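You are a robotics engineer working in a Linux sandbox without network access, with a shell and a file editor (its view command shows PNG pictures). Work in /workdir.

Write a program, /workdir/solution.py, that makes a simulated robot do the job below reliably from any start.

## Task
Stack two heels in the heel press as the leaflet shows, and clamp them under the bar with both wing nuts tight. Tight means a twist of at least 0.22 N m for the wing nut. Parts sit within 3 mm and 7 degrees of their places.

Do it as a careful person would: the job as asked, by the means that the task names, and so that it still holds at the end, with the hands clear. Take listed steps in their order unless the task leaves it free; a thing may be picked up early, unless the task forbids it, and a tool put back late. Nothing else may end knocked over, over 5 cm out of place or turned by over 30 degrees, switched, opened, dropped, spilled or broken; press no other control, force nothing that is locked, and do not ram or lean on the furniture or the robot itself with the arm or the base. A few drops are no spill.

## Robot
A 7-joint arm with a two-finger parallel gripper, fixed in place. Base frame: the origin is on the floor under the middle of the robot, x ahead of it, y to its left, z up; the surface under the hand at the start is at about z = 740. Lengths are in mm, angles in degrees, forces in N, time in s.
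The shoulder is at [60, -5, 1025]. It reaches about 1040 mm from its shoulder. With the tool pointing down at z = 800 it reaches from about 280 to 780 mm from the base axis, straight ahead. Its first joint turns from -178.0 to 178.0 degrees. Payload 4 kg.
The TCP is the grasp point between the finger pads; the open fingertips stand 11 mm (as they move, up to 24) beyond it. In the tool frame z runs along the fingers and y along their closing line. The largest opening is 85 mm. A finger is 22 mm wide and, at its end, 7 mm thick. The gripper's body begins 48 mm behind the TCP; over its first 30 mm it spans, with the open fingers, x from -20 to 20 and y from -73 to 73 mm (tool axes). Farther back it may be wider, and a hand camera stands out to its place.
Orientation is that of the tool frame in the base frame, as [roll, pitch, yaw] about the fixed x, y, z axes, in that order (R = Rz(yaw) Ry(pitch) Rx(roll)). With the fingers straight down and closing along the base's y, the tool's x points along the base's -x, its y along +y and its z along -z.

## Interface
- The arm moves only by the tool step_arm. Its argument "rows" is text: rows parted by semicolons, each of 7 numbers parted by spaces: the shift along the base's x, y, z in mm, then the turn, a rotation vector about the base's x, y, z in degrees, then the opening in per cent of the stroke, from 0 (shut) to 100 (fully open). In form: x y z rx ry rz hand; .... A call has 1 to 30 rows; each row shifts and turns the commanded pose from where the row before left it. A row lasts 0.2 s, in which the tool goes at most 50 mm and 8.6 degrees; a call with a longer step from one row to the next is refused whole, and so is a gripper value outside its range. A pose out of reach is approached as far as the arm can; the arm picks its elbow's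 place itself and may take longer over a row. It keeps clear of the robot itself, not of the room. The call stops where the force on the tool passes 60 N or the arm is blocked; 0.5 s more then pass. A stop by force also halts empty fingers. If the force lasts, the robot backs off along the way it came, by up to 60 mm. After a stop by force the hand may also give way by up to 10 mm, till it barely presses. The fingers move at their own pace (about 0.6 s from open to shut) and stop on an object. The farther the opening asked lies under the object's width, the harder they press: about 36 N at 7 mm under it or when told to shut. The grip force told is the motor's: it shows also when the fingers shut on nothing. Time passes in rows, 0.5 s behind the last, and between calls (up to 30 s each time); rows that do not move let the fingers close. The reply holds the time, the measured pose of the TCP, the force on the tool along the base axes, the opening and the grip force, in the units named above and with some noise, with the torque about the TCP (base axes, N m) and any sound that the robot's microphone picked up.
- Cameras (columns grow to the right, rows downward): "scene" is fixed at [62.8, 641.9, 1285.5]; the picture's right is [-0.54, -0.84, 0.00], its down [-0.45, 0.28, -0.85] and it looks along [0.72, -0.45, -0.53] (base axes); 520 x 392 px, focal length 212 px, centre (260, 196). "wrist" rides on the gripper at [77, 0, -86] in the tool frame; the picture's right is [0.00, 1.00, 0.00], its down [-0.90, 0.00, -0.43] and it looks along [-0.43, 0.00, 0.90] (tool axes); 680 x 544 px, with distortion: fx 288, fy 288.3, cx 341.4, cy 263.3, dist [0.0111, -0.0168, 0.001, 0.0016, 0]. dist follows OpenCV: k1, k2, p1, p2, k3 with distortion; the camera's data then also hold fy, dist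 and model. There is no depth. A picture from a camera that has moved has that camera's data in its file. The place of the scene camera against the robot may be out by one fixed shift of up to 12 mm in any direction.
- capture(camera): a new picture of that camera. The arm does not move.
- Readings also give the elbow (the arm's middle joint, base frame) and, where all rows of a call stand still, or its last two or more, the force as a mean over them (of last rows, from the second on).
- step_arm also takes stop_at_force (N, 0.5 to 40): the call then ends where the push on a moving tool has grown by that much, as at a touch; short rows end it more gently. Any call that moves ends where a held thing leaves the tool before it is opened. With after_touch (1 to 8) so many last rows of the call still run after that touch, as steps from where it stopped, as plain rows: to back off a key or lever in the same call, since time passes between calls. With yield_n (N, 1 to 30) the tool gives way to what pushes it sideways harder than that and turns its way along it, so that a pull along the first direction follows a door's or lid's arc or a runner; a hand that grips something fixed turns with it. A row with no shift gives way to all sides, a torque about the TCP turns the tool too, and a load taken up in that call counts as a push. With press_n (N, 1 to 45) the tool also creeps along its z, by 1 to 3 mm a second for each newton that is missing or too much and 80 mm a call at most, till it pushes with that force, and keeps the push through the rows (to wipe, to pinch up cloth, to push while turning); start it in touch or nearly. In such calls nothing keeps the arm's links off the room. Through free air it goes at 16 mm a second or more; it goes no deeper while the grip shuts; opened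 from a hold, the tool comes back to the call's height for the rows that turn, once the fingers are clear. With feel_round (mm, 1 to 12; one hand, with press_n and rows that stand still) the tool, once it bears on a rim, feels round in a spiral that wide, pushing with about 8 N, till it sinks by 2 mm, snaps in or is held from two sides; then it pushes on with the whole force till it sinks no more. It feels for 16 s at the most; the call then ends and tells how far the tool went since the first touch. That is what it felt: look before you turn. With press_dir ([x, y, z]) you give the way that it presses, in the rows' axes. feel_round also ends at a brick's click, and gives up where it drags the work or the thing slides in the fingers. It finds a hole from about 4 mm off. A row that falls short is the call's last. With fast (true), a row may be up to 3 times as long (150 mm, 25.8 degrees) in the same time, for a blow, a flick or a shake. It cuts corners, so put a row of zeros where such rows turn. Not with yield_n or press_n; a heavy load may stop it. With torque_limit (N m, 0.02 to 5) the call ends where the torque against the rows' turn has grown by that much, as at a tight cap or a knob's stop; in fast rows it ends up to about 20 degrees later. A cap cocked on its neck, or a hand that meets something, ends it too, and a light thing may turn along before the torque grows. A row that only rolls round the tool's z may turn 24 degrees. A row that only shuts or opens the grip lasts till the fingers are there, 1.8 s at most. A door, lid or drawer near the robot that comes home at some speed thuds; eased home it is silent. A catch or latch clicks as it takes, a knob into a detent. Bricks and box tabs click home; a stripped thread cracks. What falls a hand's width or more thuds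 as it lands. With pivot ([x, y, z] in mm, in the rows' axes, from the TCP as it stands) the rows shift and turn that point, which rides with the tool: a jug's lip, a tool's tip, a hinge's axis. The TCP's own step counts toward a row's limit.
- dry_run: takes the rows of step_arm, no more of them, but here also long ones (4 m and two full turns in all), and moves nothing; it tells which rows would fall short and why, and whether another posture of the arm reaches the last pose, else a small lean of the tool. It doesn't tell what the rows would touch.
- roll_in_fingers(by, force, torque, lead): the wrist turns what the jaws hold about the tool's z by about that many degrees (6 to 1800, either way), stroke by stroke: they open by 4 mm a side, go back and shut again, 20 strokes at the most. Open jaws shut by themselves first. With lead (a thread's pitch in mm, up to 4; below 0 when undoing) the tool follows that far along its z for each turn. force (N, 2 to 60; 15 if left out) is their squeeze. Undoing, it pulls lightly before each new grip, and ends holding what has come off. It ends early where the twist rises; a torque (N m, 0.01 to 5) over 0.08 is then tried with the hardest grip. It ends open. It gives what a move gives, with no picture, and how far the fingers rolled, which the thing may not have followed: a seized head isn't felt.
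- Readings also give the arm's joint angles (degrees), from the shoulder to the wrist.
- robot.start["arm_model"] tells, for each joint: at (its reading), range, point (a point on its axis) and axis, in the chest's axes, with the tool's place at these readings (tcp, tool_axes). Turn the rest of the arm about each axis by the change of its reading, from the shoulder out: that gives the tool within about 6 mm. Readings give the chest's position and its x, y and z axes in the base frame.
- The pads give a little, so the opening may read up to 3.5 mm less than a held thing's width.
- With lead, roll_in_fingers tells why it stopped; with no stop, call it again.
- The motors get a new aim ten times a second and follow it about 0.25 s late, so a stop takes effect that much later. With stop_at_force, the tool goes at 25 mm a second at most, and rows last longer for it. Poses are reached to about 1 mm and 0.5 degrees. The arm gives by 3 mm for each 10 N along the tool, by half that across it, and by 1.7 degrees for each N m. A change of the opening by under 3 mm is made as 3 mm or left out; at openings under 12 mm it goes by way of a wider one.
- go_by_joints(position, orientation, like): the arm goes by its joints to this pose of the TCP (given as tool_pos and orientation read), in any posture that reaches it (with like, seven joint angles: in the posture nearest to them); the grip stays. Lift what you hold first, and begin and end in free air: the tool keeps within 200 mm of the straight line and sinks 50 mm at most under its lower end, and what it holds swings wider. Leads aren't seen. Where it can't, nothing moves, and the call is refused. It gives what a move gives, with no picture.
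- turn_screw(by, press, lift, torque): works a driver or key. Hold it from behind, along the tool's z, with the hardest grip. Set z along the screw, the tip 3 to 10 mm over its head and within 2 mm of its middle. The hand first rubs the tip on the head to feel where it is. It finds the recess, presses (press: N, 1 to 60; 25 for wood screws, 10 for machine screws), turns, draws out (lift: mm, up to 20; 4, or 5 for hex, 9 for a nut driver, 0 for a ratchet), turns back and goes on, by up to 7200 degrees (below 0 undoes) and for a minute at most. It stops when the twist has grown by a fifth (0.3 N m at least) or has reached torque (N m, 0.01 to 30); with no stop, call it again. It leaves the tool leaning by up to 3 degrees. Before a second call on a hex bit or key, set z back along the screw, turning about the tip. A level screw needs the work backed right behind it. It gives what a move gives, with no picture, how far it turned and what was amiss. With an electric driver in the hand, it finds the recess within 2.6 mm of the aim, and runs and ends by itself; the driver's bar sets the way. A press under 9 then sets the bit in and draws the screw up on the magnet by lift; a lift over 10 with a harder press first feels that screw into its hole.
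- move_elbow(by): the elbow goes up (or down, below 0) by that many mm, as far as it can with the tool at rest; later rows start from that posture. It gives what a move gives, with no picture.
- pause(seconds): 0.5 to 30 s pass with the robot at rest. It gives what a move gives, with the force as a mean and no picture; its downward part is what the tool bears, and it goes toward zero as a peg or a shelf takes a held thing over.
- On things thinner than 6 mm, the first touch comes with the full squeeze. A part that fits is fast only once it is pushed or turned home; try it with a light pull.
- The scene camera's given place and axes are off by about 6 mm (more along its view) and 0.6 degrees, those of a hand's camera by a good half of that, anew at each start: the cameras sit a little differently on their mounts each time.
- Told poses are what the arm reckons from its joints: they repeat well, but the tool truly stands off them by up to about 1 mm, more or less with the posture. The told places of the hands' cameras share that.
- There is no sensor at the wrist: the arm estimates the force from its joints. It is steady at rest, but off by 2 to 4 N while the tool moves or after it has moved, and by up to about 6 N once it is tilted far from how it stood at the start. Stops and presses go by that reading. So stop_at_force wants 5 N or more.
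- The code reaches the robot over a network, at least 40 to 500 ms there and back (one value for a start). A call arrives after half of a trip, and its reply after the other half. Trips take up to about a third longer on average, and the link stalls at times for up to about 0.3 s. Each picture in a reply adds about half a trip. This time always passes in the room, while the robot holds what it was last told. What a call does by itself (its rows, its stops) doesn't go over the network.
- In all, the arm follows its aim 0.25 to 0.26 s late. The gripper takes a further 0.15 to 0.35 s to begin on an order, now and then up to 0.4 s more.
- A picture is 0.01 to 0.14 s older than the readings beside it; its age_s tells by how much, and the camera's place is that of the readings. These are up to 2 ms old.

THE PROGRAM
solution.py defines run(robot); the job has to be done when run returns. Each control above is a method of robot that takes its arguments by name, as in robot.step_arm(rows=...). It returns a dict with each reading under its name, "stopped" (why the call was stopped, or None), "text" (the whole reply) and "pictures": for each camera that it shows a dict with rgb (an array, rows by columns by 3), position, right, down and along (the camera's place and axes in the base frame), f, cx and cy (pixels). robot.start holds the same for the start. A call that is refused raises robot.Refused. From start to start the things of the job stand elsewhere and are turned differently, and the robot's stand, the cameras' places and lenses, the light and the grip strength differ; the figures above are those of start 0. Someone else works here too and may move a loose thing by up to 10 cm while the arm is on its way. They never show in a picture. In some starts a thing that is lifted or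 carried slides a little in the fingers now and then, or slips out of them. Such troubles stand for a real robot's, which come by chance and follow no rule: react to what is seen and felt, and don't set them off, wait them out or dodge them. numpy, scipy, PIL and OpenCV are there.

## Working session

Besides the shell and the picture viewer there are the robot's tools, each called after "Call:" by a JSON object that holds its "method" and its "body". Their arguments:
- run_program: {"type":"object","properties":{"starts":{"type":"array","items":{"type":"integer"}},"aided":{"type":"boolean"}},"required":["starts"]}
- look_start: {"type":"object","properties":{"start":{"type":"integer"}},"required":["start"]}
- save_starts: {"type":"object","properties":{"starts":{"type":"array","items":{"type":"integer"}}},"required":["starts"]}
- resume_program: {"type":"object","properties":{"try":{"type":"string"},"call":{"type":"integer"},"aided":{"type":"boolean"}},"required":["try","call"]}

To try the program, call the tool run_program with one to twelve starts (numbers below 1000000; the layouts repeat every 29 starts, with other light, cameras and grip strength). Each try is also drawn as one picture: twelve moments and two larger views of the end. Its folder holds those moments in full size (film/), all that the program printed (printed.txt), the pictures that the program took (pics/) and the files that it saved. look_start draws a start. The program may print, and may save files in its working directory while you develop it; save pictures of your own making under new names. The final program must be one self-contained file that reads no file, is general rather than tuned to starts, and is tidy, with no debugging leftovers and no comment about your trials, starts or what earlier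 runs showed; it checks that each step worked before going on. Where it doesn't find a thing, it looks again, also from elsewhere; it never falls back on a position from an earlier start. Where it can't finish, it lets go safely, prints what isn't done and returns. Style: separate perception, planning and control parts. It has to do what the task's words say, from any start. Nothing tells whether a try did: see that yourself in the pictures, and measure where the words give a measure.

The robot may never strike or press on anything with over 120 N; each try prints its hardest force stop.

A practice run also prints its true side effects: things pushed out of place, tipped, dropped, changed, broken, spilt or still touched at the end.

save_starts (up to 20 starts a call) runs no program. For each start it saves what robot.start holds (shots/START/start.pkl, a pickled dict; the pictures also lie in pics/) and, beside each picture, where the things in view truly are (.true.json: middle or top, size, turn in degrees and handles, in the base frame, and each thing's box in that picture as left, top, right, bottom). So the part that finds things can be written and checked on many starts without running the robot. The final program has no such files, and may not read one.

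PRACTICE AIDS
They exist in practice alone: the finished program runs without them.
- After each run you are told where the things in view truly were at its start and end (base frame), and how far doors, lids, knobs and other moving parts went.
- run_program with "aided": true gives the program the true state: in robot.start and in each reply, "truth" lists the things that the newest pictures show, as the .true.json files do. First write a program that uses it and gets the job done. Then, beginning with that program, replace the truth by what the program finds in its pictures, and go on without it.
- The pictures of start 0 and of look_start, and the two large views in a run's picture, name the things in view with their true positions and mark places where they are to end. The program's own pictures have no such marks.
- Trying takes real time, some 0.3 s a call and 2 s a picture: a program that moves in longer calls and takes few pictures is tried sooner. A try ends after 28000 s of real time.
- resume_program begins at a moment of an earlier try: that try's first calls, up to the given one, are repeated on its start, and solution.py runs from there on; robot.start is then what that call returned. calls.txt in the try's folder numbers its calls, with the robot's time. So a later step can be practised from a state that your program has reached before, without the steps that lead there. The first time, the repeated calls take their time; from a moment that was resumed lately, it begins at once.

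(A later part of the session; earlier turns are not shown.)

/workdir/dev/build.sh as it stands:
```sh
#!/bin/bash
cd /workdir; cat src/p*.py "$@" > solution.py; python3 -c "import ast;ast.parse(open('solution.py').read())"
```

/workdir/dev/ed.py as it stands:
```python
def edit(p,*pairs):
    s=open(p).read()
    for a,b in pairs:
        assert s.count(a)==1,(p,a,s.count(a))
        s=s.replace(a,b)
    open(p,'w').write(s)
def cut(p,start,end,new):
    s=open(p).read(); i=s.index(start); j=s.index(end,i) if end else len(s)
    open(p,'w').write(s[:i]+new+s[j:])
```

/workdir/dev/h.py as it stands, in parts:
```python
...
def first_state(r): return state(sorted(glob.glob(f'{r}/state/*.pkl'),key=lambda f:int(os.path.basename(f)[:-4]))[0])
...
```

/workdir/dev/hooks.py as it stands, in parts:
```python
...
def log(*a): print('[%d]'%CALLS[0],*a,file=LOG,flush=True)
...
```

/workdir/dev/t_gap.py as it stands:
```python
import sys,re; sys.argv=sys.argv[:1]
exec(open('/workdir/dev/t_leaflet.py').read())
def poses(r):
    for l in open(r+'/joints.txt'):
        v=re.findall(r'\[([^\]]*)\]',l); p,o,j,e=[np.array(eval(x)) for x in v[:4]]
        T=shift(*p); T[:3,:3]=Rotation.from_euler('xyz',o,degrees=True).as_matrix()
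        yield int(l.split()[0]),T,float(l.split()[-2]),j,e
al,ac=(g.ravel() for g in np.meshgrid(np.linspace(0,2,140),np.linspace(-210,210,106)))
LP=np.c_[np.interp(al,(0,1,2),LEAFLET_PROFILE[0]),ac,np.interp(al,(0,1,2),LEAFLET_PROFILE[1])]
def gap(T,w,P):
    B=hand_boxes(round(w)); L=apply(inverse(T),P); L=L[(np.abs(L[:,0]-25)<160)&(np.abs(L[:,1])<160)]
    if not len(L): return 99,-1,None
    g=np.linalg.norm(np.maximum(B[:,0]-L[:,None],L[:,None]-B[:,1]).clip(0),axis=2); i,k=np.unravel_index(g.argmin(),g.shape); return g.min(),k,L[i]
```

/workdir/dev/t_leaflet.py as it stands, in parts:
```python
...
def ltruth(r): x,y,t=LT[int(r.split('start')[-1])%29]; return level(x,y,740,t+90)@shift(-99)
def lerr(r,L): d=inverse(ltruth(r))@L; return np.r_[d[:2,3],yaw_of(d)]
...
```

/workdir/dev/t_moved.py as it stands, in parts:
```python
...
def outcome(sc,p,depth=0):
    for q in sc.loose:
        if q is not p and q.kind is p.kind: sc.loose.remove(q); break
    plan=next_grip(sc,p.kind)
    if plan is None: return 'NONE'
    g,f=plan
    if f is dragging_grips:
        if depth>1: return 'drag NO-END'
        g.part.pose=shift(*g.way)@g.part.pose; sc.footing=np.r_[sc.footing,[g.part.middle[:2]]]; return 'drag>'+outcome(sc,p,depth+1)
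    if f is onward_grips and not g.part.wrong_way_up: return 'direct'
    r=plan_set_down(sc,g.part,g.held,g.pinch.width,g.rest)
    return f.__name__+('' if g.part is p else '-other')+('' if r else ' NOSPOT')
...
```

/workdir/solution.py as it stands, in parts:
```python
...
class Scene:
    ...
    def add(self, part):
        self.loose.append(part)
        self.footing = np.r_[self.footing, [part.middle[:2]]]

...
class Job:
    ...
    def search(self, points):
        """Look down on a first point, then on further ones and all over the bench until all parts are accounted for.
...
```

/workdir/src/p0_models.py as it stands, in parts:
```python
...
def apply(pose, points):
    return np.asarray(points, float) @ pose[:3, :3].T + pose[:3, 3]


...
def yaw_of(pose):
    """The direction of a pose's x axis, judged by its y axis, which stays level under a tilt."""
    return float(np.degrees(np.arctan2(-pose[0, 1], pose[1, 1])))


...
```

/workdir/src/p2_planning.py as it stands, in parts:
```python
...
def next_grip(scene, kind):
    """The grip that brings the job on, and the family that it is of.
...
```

```bash
cd /workdir; python3 - <<'E'
exec(open('dev/ed.py').read())
edit('dev/t_moved.py',("    plan=next_grip(sc,p.kind)\n    if plan is None: return 'NONE'","    try: plan=next_grip(sc,p.kind)\n    except Trouble: return 'NONE'"))
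E
(OMP_NUM_THREADS=1 timeout 560 python3 dev/t_moved.py 6 480 > /tmp/l0.txt 2>&1 &  OMP_NUM_THREADS=1 timeout 560 python3 dev/t_moved.py 5 480 > /tmp/l1.txt 2>&1; wait); cat /tmp/l0.txt /tmp/l1.txt
```

```text
[0, 1, 2, 3, 4, 5, 6, 7, 8, 9, 10, 11, 12, 13, 14, 15, 16, 17, 18, 19]
('bar', 'direct') 296
('bar', 'drag>direct') 8
('bar', 'moving_grips') 1
('lift', 'direct') 483
('lift', 'drag>direct') 1
('lift', 'drag>moving_grips') 3
('lift', 'moving_grips') 129
('max time', '') 15.20329737663269
('nut', 'drag>moving_grips') 15
('nut', 'drag>onward_grips') 13
('nut', 'moving_grips') 122
('nut', 'onward_grips') 312
('nut', 'rough_grips') 2
('tip', 'direct') 122
('tip', 'drag>moving_grips') 2
('tip', 'moving_grips') 18
('tip', 'rough_grips') 1
[0, 1, 2, 3, 4, 5, 6, 7, 8, 9, 10, 11, 12, 13, 14, 15, 16, 17, 18, 19]
19 NONE rubber heel tip press[ 264. -236.] yaw-164 leaf[ 126. -249.] reach 792
4 NONE wing nut press[163. 102.] yaw54 leaf[ 42. 228.] reach 661
('bar', 'direct') 306
('bar', 'drag>direct') 10
('bar', 'moving_grips') 2
('lift', 'direct') 531
('lift', 'drag>moving_grips') 1
('lift', 'moving_grips') 129
('max time', '') 33.82027268409729
('nut', 'NONE') 1
('nut', 'drag>moving_grips') 10
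('nut', 'drag>onward_grips') 7
('nut', 'moving_grips') 140
('nut', 'onward_grips') 337
('nut', 'rough_grips') 2
('tip', 'NONE') 1
('tip', 'direct') 148
('tip', 'moving_grips') 17
('tip', 'rough_grips') 2
```

```bash
cd /workdir; cat > dev/exp_leaf.py <<'E'

_fl=find_leaflet; _N=[0]
def find_leaflet(views,press):
    _N[0]+=1
    r=_fl(views,press); log('leaflet',None if r is None else (r[:2,3],yaw_of(r)))
    return None if _N[0]<3 and int(1000*abs(press[0,3]))%2 else r
E
dev/build.sh dev/hooks.py dev/exp_leaf.py; awk 'length>120{print FILENAME": "FNR}' src/*.py
```

```text
(no output)
```

Call:
{"method": "run_program", "body": {"starts": [222,234,236,243,249,251]}}

```text
start 222: the program ran to its end; ended at 1382 s after 508 calls; force stops 0; side effects: none; picture: runs/050_start222/film.png
truly, at the start (base frame, mm): largest heel lift middle [556.0, 500.0, 744.0], turned -13.0 degrees; large heel lift middle [469.0, -151.0, 744.0], turned -61.0 degrees; medium heel lift middle [657.0, 215.0, 744.0], turned -177.0 degrees; small heel lift middle [378.0, -198.0, 744.0], turned 17.0 degrees; rubber heel tip middle [416.0, 216.0, 744.0], turned -117.0 degrees; largest heel lift middle [642.0, -210.0, 744.0], turned -104.0 degrees; large heel lift middle [385.0, 304.0, 744.0], turned -167.0 degrees; medium heel lift middle [612.0, -112.0, 744.0], turned -80.0 degrees; small heel lift middle [503.0, 307.0, 744.0], turned 111.0 degrees; rubber heel tip middle [795.0, -167.0, 744.0], turned 96.0 degrees; press bar middle [459.0, 38.0, 746.0], turned -77.0 degrees; wing nut middle [489.0, 392.0, 748.0], turned 78.0 degrees; wing nut middle [582.0, -304.0, 748.0], turned -94.0 degrees
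truly, at the end (base frame, mm): largest heel lift middle [587.0, 53.0, 760.0], turned -90.0 degrees; large heel lift middle [585.0, 53.0, 769.0], turned -91.0 degrees; medium heel lift middle [583.0, 54.0, 778.0], turned -91.0 degrees; small heel lift middle [581.0, 54.0, 787.0], turned -89.0 degrees; rubber heel tip middle [579.0, 146.0, 795.0], turned -90.0 degrees; largest heel lift middle [587.0, 145.0, 760.0], turned -90.0 degrees; large heel lift middle [585.0, 146.0, 769.0], turned -90.0 degrees; medium heel lift middle [583.0, 146.0, 778.0], turned -90.0 degrees; small heel lift middle [581.0, 146.0, 787.0], turned -90.0 degrees; rubber heel tip middle [579.0, 53.0, 795.0], turned -89.0 degrees; press bar middle [581.0, 99.0, 805.0], turned 90.0 degrees; wing nut middle [580.0, -8.0, 822.0], turned 138.0 degrees; wing nut middle [580.0, 208.0, 822.0], turned -145.0 degrees; heel leaflet middle [805.0, 108.0, 873.0], turned -88.0 degrees
Both heels are clamped, and both wing nuts are tight.

start 234: the program ran to its end; ended at 1445 s after 554 calls; force stops 0; side effects: none; picture: runs/050_start234/film.png
truly, at the start (base frame, mm): largest heel lift middle [316.0, 515.0, 744.0], turned -70.0 degrees; large heel lift middle [547.0, 169.0, 744.0], turned 21.0 degrees; medium heel lift middle [283.0, 621.0, 744.0], turned 11.0 degrees; small heel lift middle [480.0, 96.0, 744.0], turned -176.0 degrees; rubber heel tip middle [194.0, 486.0, 744.0], turned -90.0 degrees; largest heel lift middle [725.0, 166.0, 744.0], turned -22.0 degrees; large heel lift middle [211.0, 719.0, 744.0], turned 162.0 degrees; medium heel lift middle [334.0, 262.0, 744.0], turned 169.0 degrees; small heel lift middle [67.0, 545.0, 744.0], turned 10.0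 degrees; rubber heel tip middle [686.0, 54.0, 744.0], turned 142.0 degrees; press bar middle [355.0, 337.0, 746.0], turned -45.0 degrees; wing nut middle [567.0, 347.0, 748.0], turned 143.0 degrees; wing nut middle [501.0, 464.0, 748.0], turned -150.0 degrees
truly, at the end (base frame, mm): largest heel lift middle [418.0, 412.0, 760.0], turned -45.0 degrees; large heel lift middle [417.0, 411.0, 769.0], turned -45.0 degrees; medium heel lift middle [415.0, 409.0, 778.0], turned -46.0 degrees; small heel lift middle [478.0, 342.0, 787.0], turned -45.0 degrees; rubber heel tip middle [412.0, 406.0, 795.0], turned -45.0 degrees; largest heel lift middle [483.0, 347.0, 760.0], turned -45.0 degrees; large heel lift middle [482.0, 346.0, 769.0], turned -45.0 degrees; medium heel lift middle [480.0, 344.0, 778.0], turned -45.0 degrees; small heel lift middle [413.0, 407.0, 787.0], turned -45.0 degrees; rubber heel tip middle [477.0, 341.0, 795.0], turned -45.0 degrees; press bar middle [445.0, 374.0, 805.0], turned 135.0 degrees; wing nut middle [369.0, 451.0, 822.0], turned 179.0 degrees; wing nut middle [522.0, 299.0, 822.0], turned -161.0 degrees; heel leaflet middle [665.0, 494.0, 873.0], turned -44.0 degrees
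Trouble: the small heel lift has slid in the fingers.
Trouble: the arm did not get through (stopped in row 4: the held thing left the tool; the commanded pose is now the measured one).
Trouble: the small heel lift has slid in the fingers.
Both heels are clamped, and both wing nuts are tight.

start 236: the program ran to its end; ended at 1215 s after 516 calls; force stops 0; side effects: none; picture: runs/050_start236/film.png
truly, at the start (base frame, mm): largest heel lift middle [719.0, 361.0, 744.0], turned 20.0 degrees; large heel lift middle [362.0, -269.0, 744.0], turned -6.0 degrees; medium heel lift middle [622.0, 511.0, 744.0], turned -144.0 degrees; small heel lift middle [513.0, -85.0, 744.0], turned 111.0 degrees; rubber heel tip middle [408.0, 364.0, 744.0], turned -2.0 degrees; largest heel lift middle [481.0, -187.0, 744.0], turned -54.0 degrees; large heel lift middle [452.0, 525.0, 744.0], turned -73.0 degrees; medium heel lift middle [402.0, -70.0, 744.0], turned 180.0 degrees; small heel lift middle [511.0, 348.0, 744.0], turned 115.0 degrees; rubber heel tip middle [604.0, -196.0, 744.0], turned 112.0 degrees; press bar middle [382.0, 160.0, 746.0], turned -87.0 degrees; wing nut middle [640.0, 288.0, 748.0], turned -5.0 degrees; wing nut middle [603.0, 155.0, 748.0], turned 144.0 degrees; marking pen middle [363.0, 710.0, 821.0], turned 90.0 degrees
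truly, at the end (base frame, mm): largest heel lift middle [537.0, 54.0, 760.0], turned -90.0 degrees; large heel lift middle [535.0, 55.0, 769.0], turned -90.0 degrees; medium heel lift middle [533.0, 147.0, 778.0], turned -90.0 degrees; small heel lift middle [531.0, 147.0, 787.0], turned -90.0 degrees; rubber heel tip middle [529.0, 146.0, 795.0], turned -91.0 degrees; largest heel lift middle [537.0, 146.0, 760.0], turned -90.0 degrees; large heel lift middle [535.0, 147.0, 769.0], turned -90.0 degrees; medium heel lift middle [533.0, 55.0, 778.0], turned -90.0 degrees; small heel lift middle [531.0, 55.0, 787.0], turned -90.0 degrees; rubber heel tip middle [530.0, 54.0, 795.0], turned -90.0 degrees; press bar middle [530.0, 99.0, 805.0], turned -90.0 degrees; wing nut middle [530.0, 208.0, 822.0], turned -159.0 degrees; wing nut middle [530.0, -8.0, 822.0], turned 167.0 degrees; heel leaflet middle [796.0, -8.0, 873.0], turned -77.0 degrees
Both heels are clamped, and both wing nuts are tight.

start 243: the program ran to its end; ended at 1306 s after 536 calls; force stops 0; side effects: none; picture: runs/050_start243/film.png
truly, at the start (base frame, mm): largest heel lift middle [643.0, 489.0, 744.0], turned 11.0 degrees; large heel lift middle [637.0, -99.0, 744.0], turned 80.0 degrees; medium heel lift middle [717.0, 345.0, 744.0], turned 70.0 degrees; small heel lift middle [467.0, 2.0, 744.0], turned -18.0 degrees; rubber heel tip middle [500.0, 313.0, 744.0], turned -174.0 degrees; largest heel lift middle [804.0, -132.0, 744.0], turned -49.0 degrees; large heel lift middle [588.0, 387.0, 744.0], turned -94.0 degrees; medium heel lift middle [716.0, 84.0, 744.0], turned 81.0 degrees; small heel lift middle [492.0, 462.0, 744.0], turned -127.0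 degrees; rubber heel tip middle [512.0, -128.0, 744.0], turned 61.0 degrees; press bar middle [543.0, 107.0, 746.0], turned -94.0 degrees; wing nut middle [643.0, 300.0, 748.0], turned 86.0 degrees; wing nut middle [726.0, 215.0, 748.0], turned 141.0 degrees
truly, at the end (base frame, mm): largest heel lift middle [637.0, 53.0, 760.0], turned -90.0 degrees; large heel lift middle [635.0, 53.0, 769.0], turned -90.0 degrees; medium heel lift middle [633.0, 146.0, 778.0], turned -90.0 degrees; small heel lift middle [631.0, 146.0, 787.0], turned -90.0 degrees; rubber heel tip middle [629.0, 147.0, 795.0], turned -90.0 degrees; largest heel lift middle [637.0, 146.0, 760.0], turned -90.0 degrees; large heel lift middle [635.0, 146.0, 769.0], turned -89.0 degrees; medium heel lift middle [633.0, 54.0, 778.0], turned -90.0 degrees; small heel lift middle [631.0, 54.0, 787.0], turned -90.0 degrees; rubber heel tip middle [630.0, 54.0, 795.0], turned -89.0 degrees; press bar middle [630.0, 99.0, 805.0], turned 90.0 degrees; wing nut middle [630.0, 208.0, 822.0], turned -140.0 degrees; wing nut middle [630.0, -8.0, 822.0], turned 142.0 degrees; heel leaflet middle [895.0, 208.0, 873.0], turned -81.0 degrees
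Both heels are clamped, and both wing nuts are tight.

start 249: the program ran to its end; ended at 1245 s after 520 calls; force stops 0; side effects: none; picture: runs/050_start249/film.png
truly, at the start (base frame, mm): largest heel lift middle [539.0, 264.0, 744.0], turned 106.0 degrees; large heel lift middle [667.0, -343.0, 744.0], turned -176.0 degrees; medium heel lift middle [887.0, 222.0, 744.0], turned 31.0 degrees; small heel lift middle [481.0, -90.0, 744.0], turned 147.0 degrees; rubber heel tip middle [659.0, 284.0, 744.0], turned 121.0 degrees; largest heel lift middle [694.0, -213.0, 744.0], turned -72.0 degrees; large heel lift middle [773.0, 228.0, 744.0], turned 8.0 degrees; medium heel lift middle [526.0, -216.0, 744.0], turned 154.0 degrees; small heel lift middle [608.0, 395.0, 744.0], turned 44.0 degrees; rubber heel tip middle [648.0, -135.0, 744.0], turned 96.0 degrees; press bar middle [547.0, 50.0, 746.0], turned -90.0 degrees; wing nut middle [606.0, 40.0, 748.0], turned -45.0 degrees; wing nut middle [761.0, 146.0, 748.0], turned -81.0 degrees
truly, at the end (base frame, mm): largest heel lift middle [687.0, 4.0, 760.0], turned -90.0 degrees; large heel lift middle [685.0, 96.0, 769.0], turned -90.0 degrees; medium heel lift middle [683.0, 3.0, 778.0], turned -90.0 degrees; small heel lift middle [680.0, 4.0, 787.0], turned -90.0 degrees; rubber heel tip middle [679.0, 4.0, 795.0], turned -90.0 degrees; largest heel lift middle [687.0, 95.0, 760.0], turned -90.0 degrees; large heel lift middle [685.0, 3.0, 769.0], turned -90.0 degrees; medium heel lift middle [683.0, 96.0, 778.0], turned -90.0 degrees; small heel lift middle [680.0, 95.0, 787.0], turned -90.0 degrees; rubber heel tip middle [679.0, 96.0, 795.0], turned -90.0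 degrees; press bar middle [679.0, 49.0, 805.0], turned -90.0 degrees; wing nut middle [680.0, -58.0, 822.0], turned -164.0 degrees; wing nut middle [680.0, 158.0, 822.0], turned 95.0 degrees; heel leaflet middle [936.0, -66.0, 873.0], turned -76.0 degrees
Both heels are clamped, and both wing nuts are tight.

start 251: the program ran to its end; ended at 1231 s after 502 calls; force stops 0; side effects: none; picture: runs/050_start251/film.png
truly, at the start (base frame, mm): largest heel lift middle [556.0, 500.0, 744.0], turned -13.0 degrees; large heel lift middle [469.0, -151.0, 744.0], turned -61.0 degrees; medium heel lift middle [657.0, 215.0, 744.0], turned -177.0 degrees; small heel lift middle [378.0, -198.0, 744.0], turned 17.0 degrees; rubber heel tip middle [416.0, 216.0, 744.0], turned -117.0 degrees; largest heel lift middle [642.0, -210.0, 744.0], turned -104.0 degrees; large heel lift middle [385.0, 304.0, 744.0], turned -167.0 degrees; medium heel lift middle [612.0, -112.0, 744.0], turned -80.0 degrees; small heel lift middle [503.0, 307.0, 744.0], turned 111.0 degrees; rubber heel tip middle [795.0, -167.0, 744.0], turned 96.0 degrees; press bar middle [459.0, 38.0, 746.0], turned -77.0 degrees; wing nut middle [489.0, 392.0, 748.0], turned 78.0 degrees; wing nut middle [582.0, -304.0, 748.0], turned -94.0 degrees; heel leaflet middle [805.0, 108.0, 873.0], turned -88.0 degrees
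truly, at the end (base frame, mm): largest heel lift middle [587.0, 53.0, 760.0], turned -90.0 degrees; large heel lift middle [585.0, 54.0, 769.0], turned -90.0 degrees; medium heel lift middle [583.0, 54.0, 778.0], turned -90.0 degrees; small heel lift middle [581.0, 54.0, 787.0], turned -90.0 degrees; rubber heel tip middle [580.0, 146.0, 795.0], turned -90.0 degrees; largest heel lift middle [587.0, 146.0, 760.0], turned -90.0 degrees; large heel lift middle [585.0, 146.0, 769.0], turned -90.0 degrees; medium heel lift middle [583.0, 145.0, 778.0], turned -90.0 degrees; small heel lift middle [581.0, 146.0, 787.0], turned -90.0 degrees; rubber heel tip middle [580.0, 54.0, 795.0], turned -90.0 degrees; press bar middle [581.0, 100.0, 805.0], turned 90.0 degrees; wing nut middle [580.0, -8.0, 822.0], turned 140.0 degrees; wing nut middle [580.0, 208.0, 822.0], turned -133.0 degrees; heel leaflet middle [805.0, 108.0, 873.0], turned -88.0 degrees
Trouble: the arm did not get through (stopped in row 8: the held thing left the tool; the commanded pose is now the measured one).
Both heels are clamped, and both wing nuts are tight.
```

```bash
cd /workdir; grep -c "leaflet" runs/050*/log.txt; grep -h "leaflet" runs/050_start22*/log.txt runs/050_start23*/log.txt; cat > /tmp/a.py <<'E'
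exec(open('/workdir/dev/t_gap.py').read())
for r in sorted(glob.glob('runs/050*')):
    P=apply(ltruth(r),LP); g=min((gap(T,w,P)[0],n) for n,T,w,j,e in poses(r)); print(r,lerr(r,first_state(r)[0]['scene'].leaflet),'least gap %.1f at %d'%g)
E
python3 /tmp/a.py; tail -22 runs/050_start249/log.txt | cut -c1-190; sed -n '/    def turn_nut/,$p' src/p4_job.py
```

```text
runs/050_start222/log.txt:3
runs/050_start234/log.txt:1
runs/050_start236/log.txt:3
runs/050_start243/log.txt:1
runs/050_start249/log.txt:3
runs/050_start251/log.txt:1
[24] leaflet (array([708.11, 103.21]), 1.2815687261079958)
[27] leaflet (array([708.75, 103.5 ]), 1.041687559643449)
[30] leaflet (array([708.68, 103.66]), 1.0668003295064663)
[24] leaflet (array([596.91, 422.33]), 45.910524682610024)
[24] leaflet (array([698.69, -30.74]), 13.128779678416473)
[27] leaflet (array([698.62, -30.93]), 13.113446805054972)
[30] leaflet (array([698.33, -30.84]), 13.126815099540286)
runs/050_start222 [ 2.59 -0.97 -0.93] least gap 7.8 at 177
runs/050_start234 [ 0.14 -0.81 -0.09] least gap 19.4 at 321
runs/050_start236 [-1.3  -0.28  0.13] least gap 12.6 at 278
runs/050_start243 [-0.32  2.83  0.24] least gap 16.2 at 119
runs/050_start249 [ 0.27 -0.69  0.29] least gap 15.1 at 242
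runs/050_start251 [ 0.24  1.37 -0.3 ] least gap 24.8 at 130
[459] turn 0 (90, 3.0) z 811.26 False
[463]    stop_a=8 pos [680.6, -57.9, 841.9] F [1.8, -0.8, 0.7] T [0.3, 0.47, -0.08] w 54.0 
[466]    torque=0.65 pos [680.4, -57.5, 842.0] F [-0.8, -0.5, 0.2] T [0.13, 0.1, -0.16] w 16.8 
[467] turn 1 (90, 3.0) z 811.27 False
[472]    stop_a=8 pos [679.3, 157.7, 841.4] F [0.9, -1.9, 1.6] T [0.29, 0.15, -0.3] w 53.5 
[475]    torque=0.65 pos [679.5, 158.2, 842.0] F [0.8, -0.1, 1.8] T [-0.1, 0.07, -0.23] w 16.5 
[476] turn 0 (90, 3.0) z 810.99 False
[480]    stop_a=8 pos [680.5, -57.8, 842.0] F [1.0, 0.0, 1.6] T [0.06, 0.25, -0.11] w 54.3 
[483]    torque=0.65 pos [680.1, -57.9, 842.1] F [-0.3, -2.2, 0.6] T [0.26, 0.22, 0.43] w 16.5 
[484] turn 1 (90, 3.0) z 810.99 False
[488]    stop_a=8 pos [679.1, 158.3, 841.7] F [1.6, 0.0, 1.3] T [0.12, 0.34, -0.15] w 54.3 
[491]    torque=0.65 pos [680.2, 158.3, 841.3] F [0.2, 0.4, 1.7] T [-0.16, 0.15, 0.09] w 16.0 stopped in row 26: the torque grew by the amount asked
[492] turn 0 (90, 3.0) z 810.77 True
[496]    stop_a=8 pos [680.2, -57.7, 840.8] F [-0.4, -0.8, 0.0] T [0.21, 0.06, -0.11] w 54.3 
[499]    torque=0.65 pos [680.1, -58.0, 841.7] F [1.0, -1.3, 0.2] T [0.27, 0.48, 0.01] w 16.0 stopped in row 6: the torque grew by the amount asked
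[500] turn 1 (90, 3.0) z 810.99 True
[504]    stop_a=8 pos [679.7, 158.5, 841.0] F [0.1, -1.0, 1.3] T [0.32, 0.24, -0.08] w 54.3 
[507]    torque=0.65 pos [680.2, 158.2, 841.2] F [0.1, -0.3, 1.3] T [0.0, 0.17, 0.13] w 16.5 stopped in row 24: the torque grew by the amount asked
[508] turn 0 (90, 3.0) z 810.56 True
[512]    stop_a=8 pos [680.2, -57.8, 841.2] F [0.5, -1.6, 0.4] T [0.34, 0.35, -0.05] w 54.3 
[515]    torque=0.65 pos [680.4, -57.8, 841.7] F [0.8, -1.1, 0.9] T [0.14, 0.39, -0.12] w 16.5 stopped in row 5: the torque grew by the amount asked
[516] turn 1 (90, 3.0) z 810.98 True
    def turn_nut(self, nut, angle, pace, slip=0.0):
        """Screw a nut down by one stroke, at so many degrees a row; returns whether it came up tight.

        A stiff nut lags behind the fingers, so it is reckoned to have turned less by the slip.
        """
        arm, tool = self.arm, self.grip_hub(nut)
        angles = np.arange(pace, min(angle, twist_of(tool) + 140) + 0.1, pace)
        tight = arm.twist([screwed(tool, nut.pose, each) for each in angles], TIGHT_TORQUE)
        turned = (yaw_of(tool) - yaw_of(arm.pose) + 90) % 360 - 90
        nut.pose = screwed(nut.pose, nut.pose, turned - slip)
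        arm.work_fingers(NUT.SPAN + 12)
        return tight

    def tighten(self):
        """Run both nuts down near the bar and tighten them by turns, so that it stays level; then try each again."""
        nuts = [part for part in reversed(self.scene.placed) if part.kind is NUT]
        bar_top = self.scene.place_of(BAR, 0)[2, 3] + BAR.thickness
        for nut in nuts:
            while nut.pose[2, 3] > bar_top + 0.3:
                if self.turn_nut(nut, 180, 7.5):
                    break
        for _ in range(2):
            slack = nuts[::-1]
            for _ in range(20):
                slack = [nut for nut in slack if not self.turn_nut(nut, 90, 3.0, slip=10)]
            if slack:
                raise Trouble("a wing nut turns without getting tight")
        if any(nut.pose[2, 3] > bar_top + 0.8 for nut in nuts):
            raise Trouble("a wing nut has stuck above the bar")
        return True

    # ---- The steps ----

    def advance(self, kind, place):
        """Bring a part of a kind one move nearer to its place."""
        scene = self.scene
        if self.arm.wrist_flipped:
            self.right_wrist()
        grip, family = next_grip(scene, kind)
        if kind is BAR and family is onward_grips:
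            self.check_heels()
        scene.failures.append(grip.manner)
        if not grip.part.askew:
            part = grip.part
            self.measure(grip)
            scene.failures.pop()
            grip, family = next_grip(scene, kind)
            if grip.part is not part:
                return
            scene.failures.append(grip.manner)
        if family is dragging_grips:
            self.drag(grip)
            return
        self.take(grip)
        if family is onward_grips and not grip.part.wrong_way_up:
            self.see_load()
            (self.start_nut if kind is NUT else self.seat)(place)
        else:
            self.set_down()
        scene.failures.clear()

    def work_toward(self, kind, side):
        """Make the next move on the way to one of the leaflet's steps; returns whether that step is done."""
        scene = self.scene
        if not scene.is_done(kind, side):
            self.advance(scene.due.kind, scene.due.pose)
        return scene.is_done(kind, side)

    def get_clear(self):
        """Lift the hand clear of everything and put down what it still holds."""
        arm = self.arm
        arm.settle()
        if not arm.holds_something:
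            self.load = None
        if self.load is None:
            arm.work_fingers(min(STROKE, max(arm.asked, arm.opening + 8)))
        self.rise()
        if self.load is not None:
            self.set_down()

    def recover(self):
        """Get clear and look again where the trouble was."""
        if self.scene is not None:
            places = [self.arm.pose[:3, 3].copy()] + ([] if self.load is None else [self.load.part.middle])
            self.get_clear()
            self.search(places)

    def persist(self, step, tries):
        """Repeat a step until it reports that it is done; recover after each trouble, unless it just keeps coming."""
        troubles = []
        for _ in range(tries):
            try:
                if troubles:
                    self.recover()
                if step():
                    return
                troubles.clear()
            except SETBACKS as trouble:
                print(f"Trouble: {trouble}.")
                troubles.append(str(trouble))
                if troubles[-6:] == troubles[-1:] * 6:
                    break
        raise Trouble("the step could not be done")

    def do(self):
        """Work through the job; returns the names of the steps that are not done."""
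        try:
            self.persist(self.get_bearings, 3)
            for step in STEPS:
                self.persist(functools.partial(self.work_toward, *step), 24)
            self.persist(self.tighten, 5)
        except Trouble:
            return [f"fit the {kind.name}" + ("" if kind is BAR else (" on the left", " on the right")[side])
                    for kind, side in STEPS if self.scene is None or not self.scene.is_done(kind, side)
                    ] + ["tighten the wing nuts"]
        return []

    def withdraw(self):
        """Leave the hand empty and high above the bench."""
        if self.scene is not None:
            self.get_clear()
            self.go_over(overlook(self.scene.press[:3, 3]))


def run(robot):
    job = Job(robot)
    left = job.do()
    try:
        job.withdraw()
    except SETBACKS as trouble:
        print(f"Trouble: {trouble}.")
    print(f"Not done: {'; '.join(left)}." if left else "Both heels are clamped, and both wing nuts are tight.")
```

```bash
cd /workdir; dev/build.sh; python3 - <<'E'
import ast,re,collections
src=open('solution.py').read(); t=ast.parse(src)
words=collections.Counter(re.findall(r'[A-Za-z_]\w*',src))
defs=set()
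for n in ast.walk(t):
    if isinstance(n,(ast.FunctionDef,ast.ClassDef)): defs.add(n.name)
    elif isinstance(n,ast.Name) and isinstance(n.ctx,ast.Store): defs.add(n.id)
    elif isinstance(n,ast.alias): defs.add((n.asname or n.name).split('.')[0])
print('used once:',[d for d in defs if words[d]<2])
print(len(src.splitlines()),'lines; longest',max(map(len,src.splitlines())))
print([l.strip() for l in src.splitlines() if re.search(r'\b(open\(|pickle|truth|debug|DBG|trial run|start \d|TODO|sleep|import os)',l)])
print([l.strip() for l in src.splitlines() if 'print(' in l])
E
sed -n 1,32p solution.py; grep -n "^# [A-Z][a-z]*$\|^# [A-Z][a-z ]*$" solution.py; cp solution.py dev/final_candidate_1.py
```

```text
used once: []
2216 lines; longest 120
[]
['print(f"Trouble: {trouble}.")', 'print(f"Trouble: {trouble}.")', 'print(f"Trouble: {trouble}.")', 'print(f"Not done: {\'; \'.join(left)}." if left else "Both heels are clamped, and both wing nuts are tight.")']
"""Stack two heels in the heel press, lay the bar on them and tighten both wing nuts.

The file has five parts: models, perception, planning, control and the job itself.
Lengths are in mm, angles in degrees; poses are 4 x 4 matrices in the base frame.
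"""
import functools
import itertools
from dataclasses import dataclass, replace

import cv2
import numpy as np
from scipy.optimize import least_squares
from scipy.spatial import cKDTree
from scipy.spatial.transform import Rotation


# ======================================================================================
# Models: poses, the hand, the press and the parts
# ======================================================================================

class Trouble(Exception):
    """A step did not work; the message says what was seen or felt."""


def shift(x=0.0, y=0.0, z=0.0):
    pose = np.eye(4)
    pose[:3, 3] = x, y, z
    return pose


def turn(x=0.0, y=0.0, z=0.0):
    """The pose of a rotation vector."""
432:# Perception
1029:# Planning
1561:# Control
1677:# The job
```

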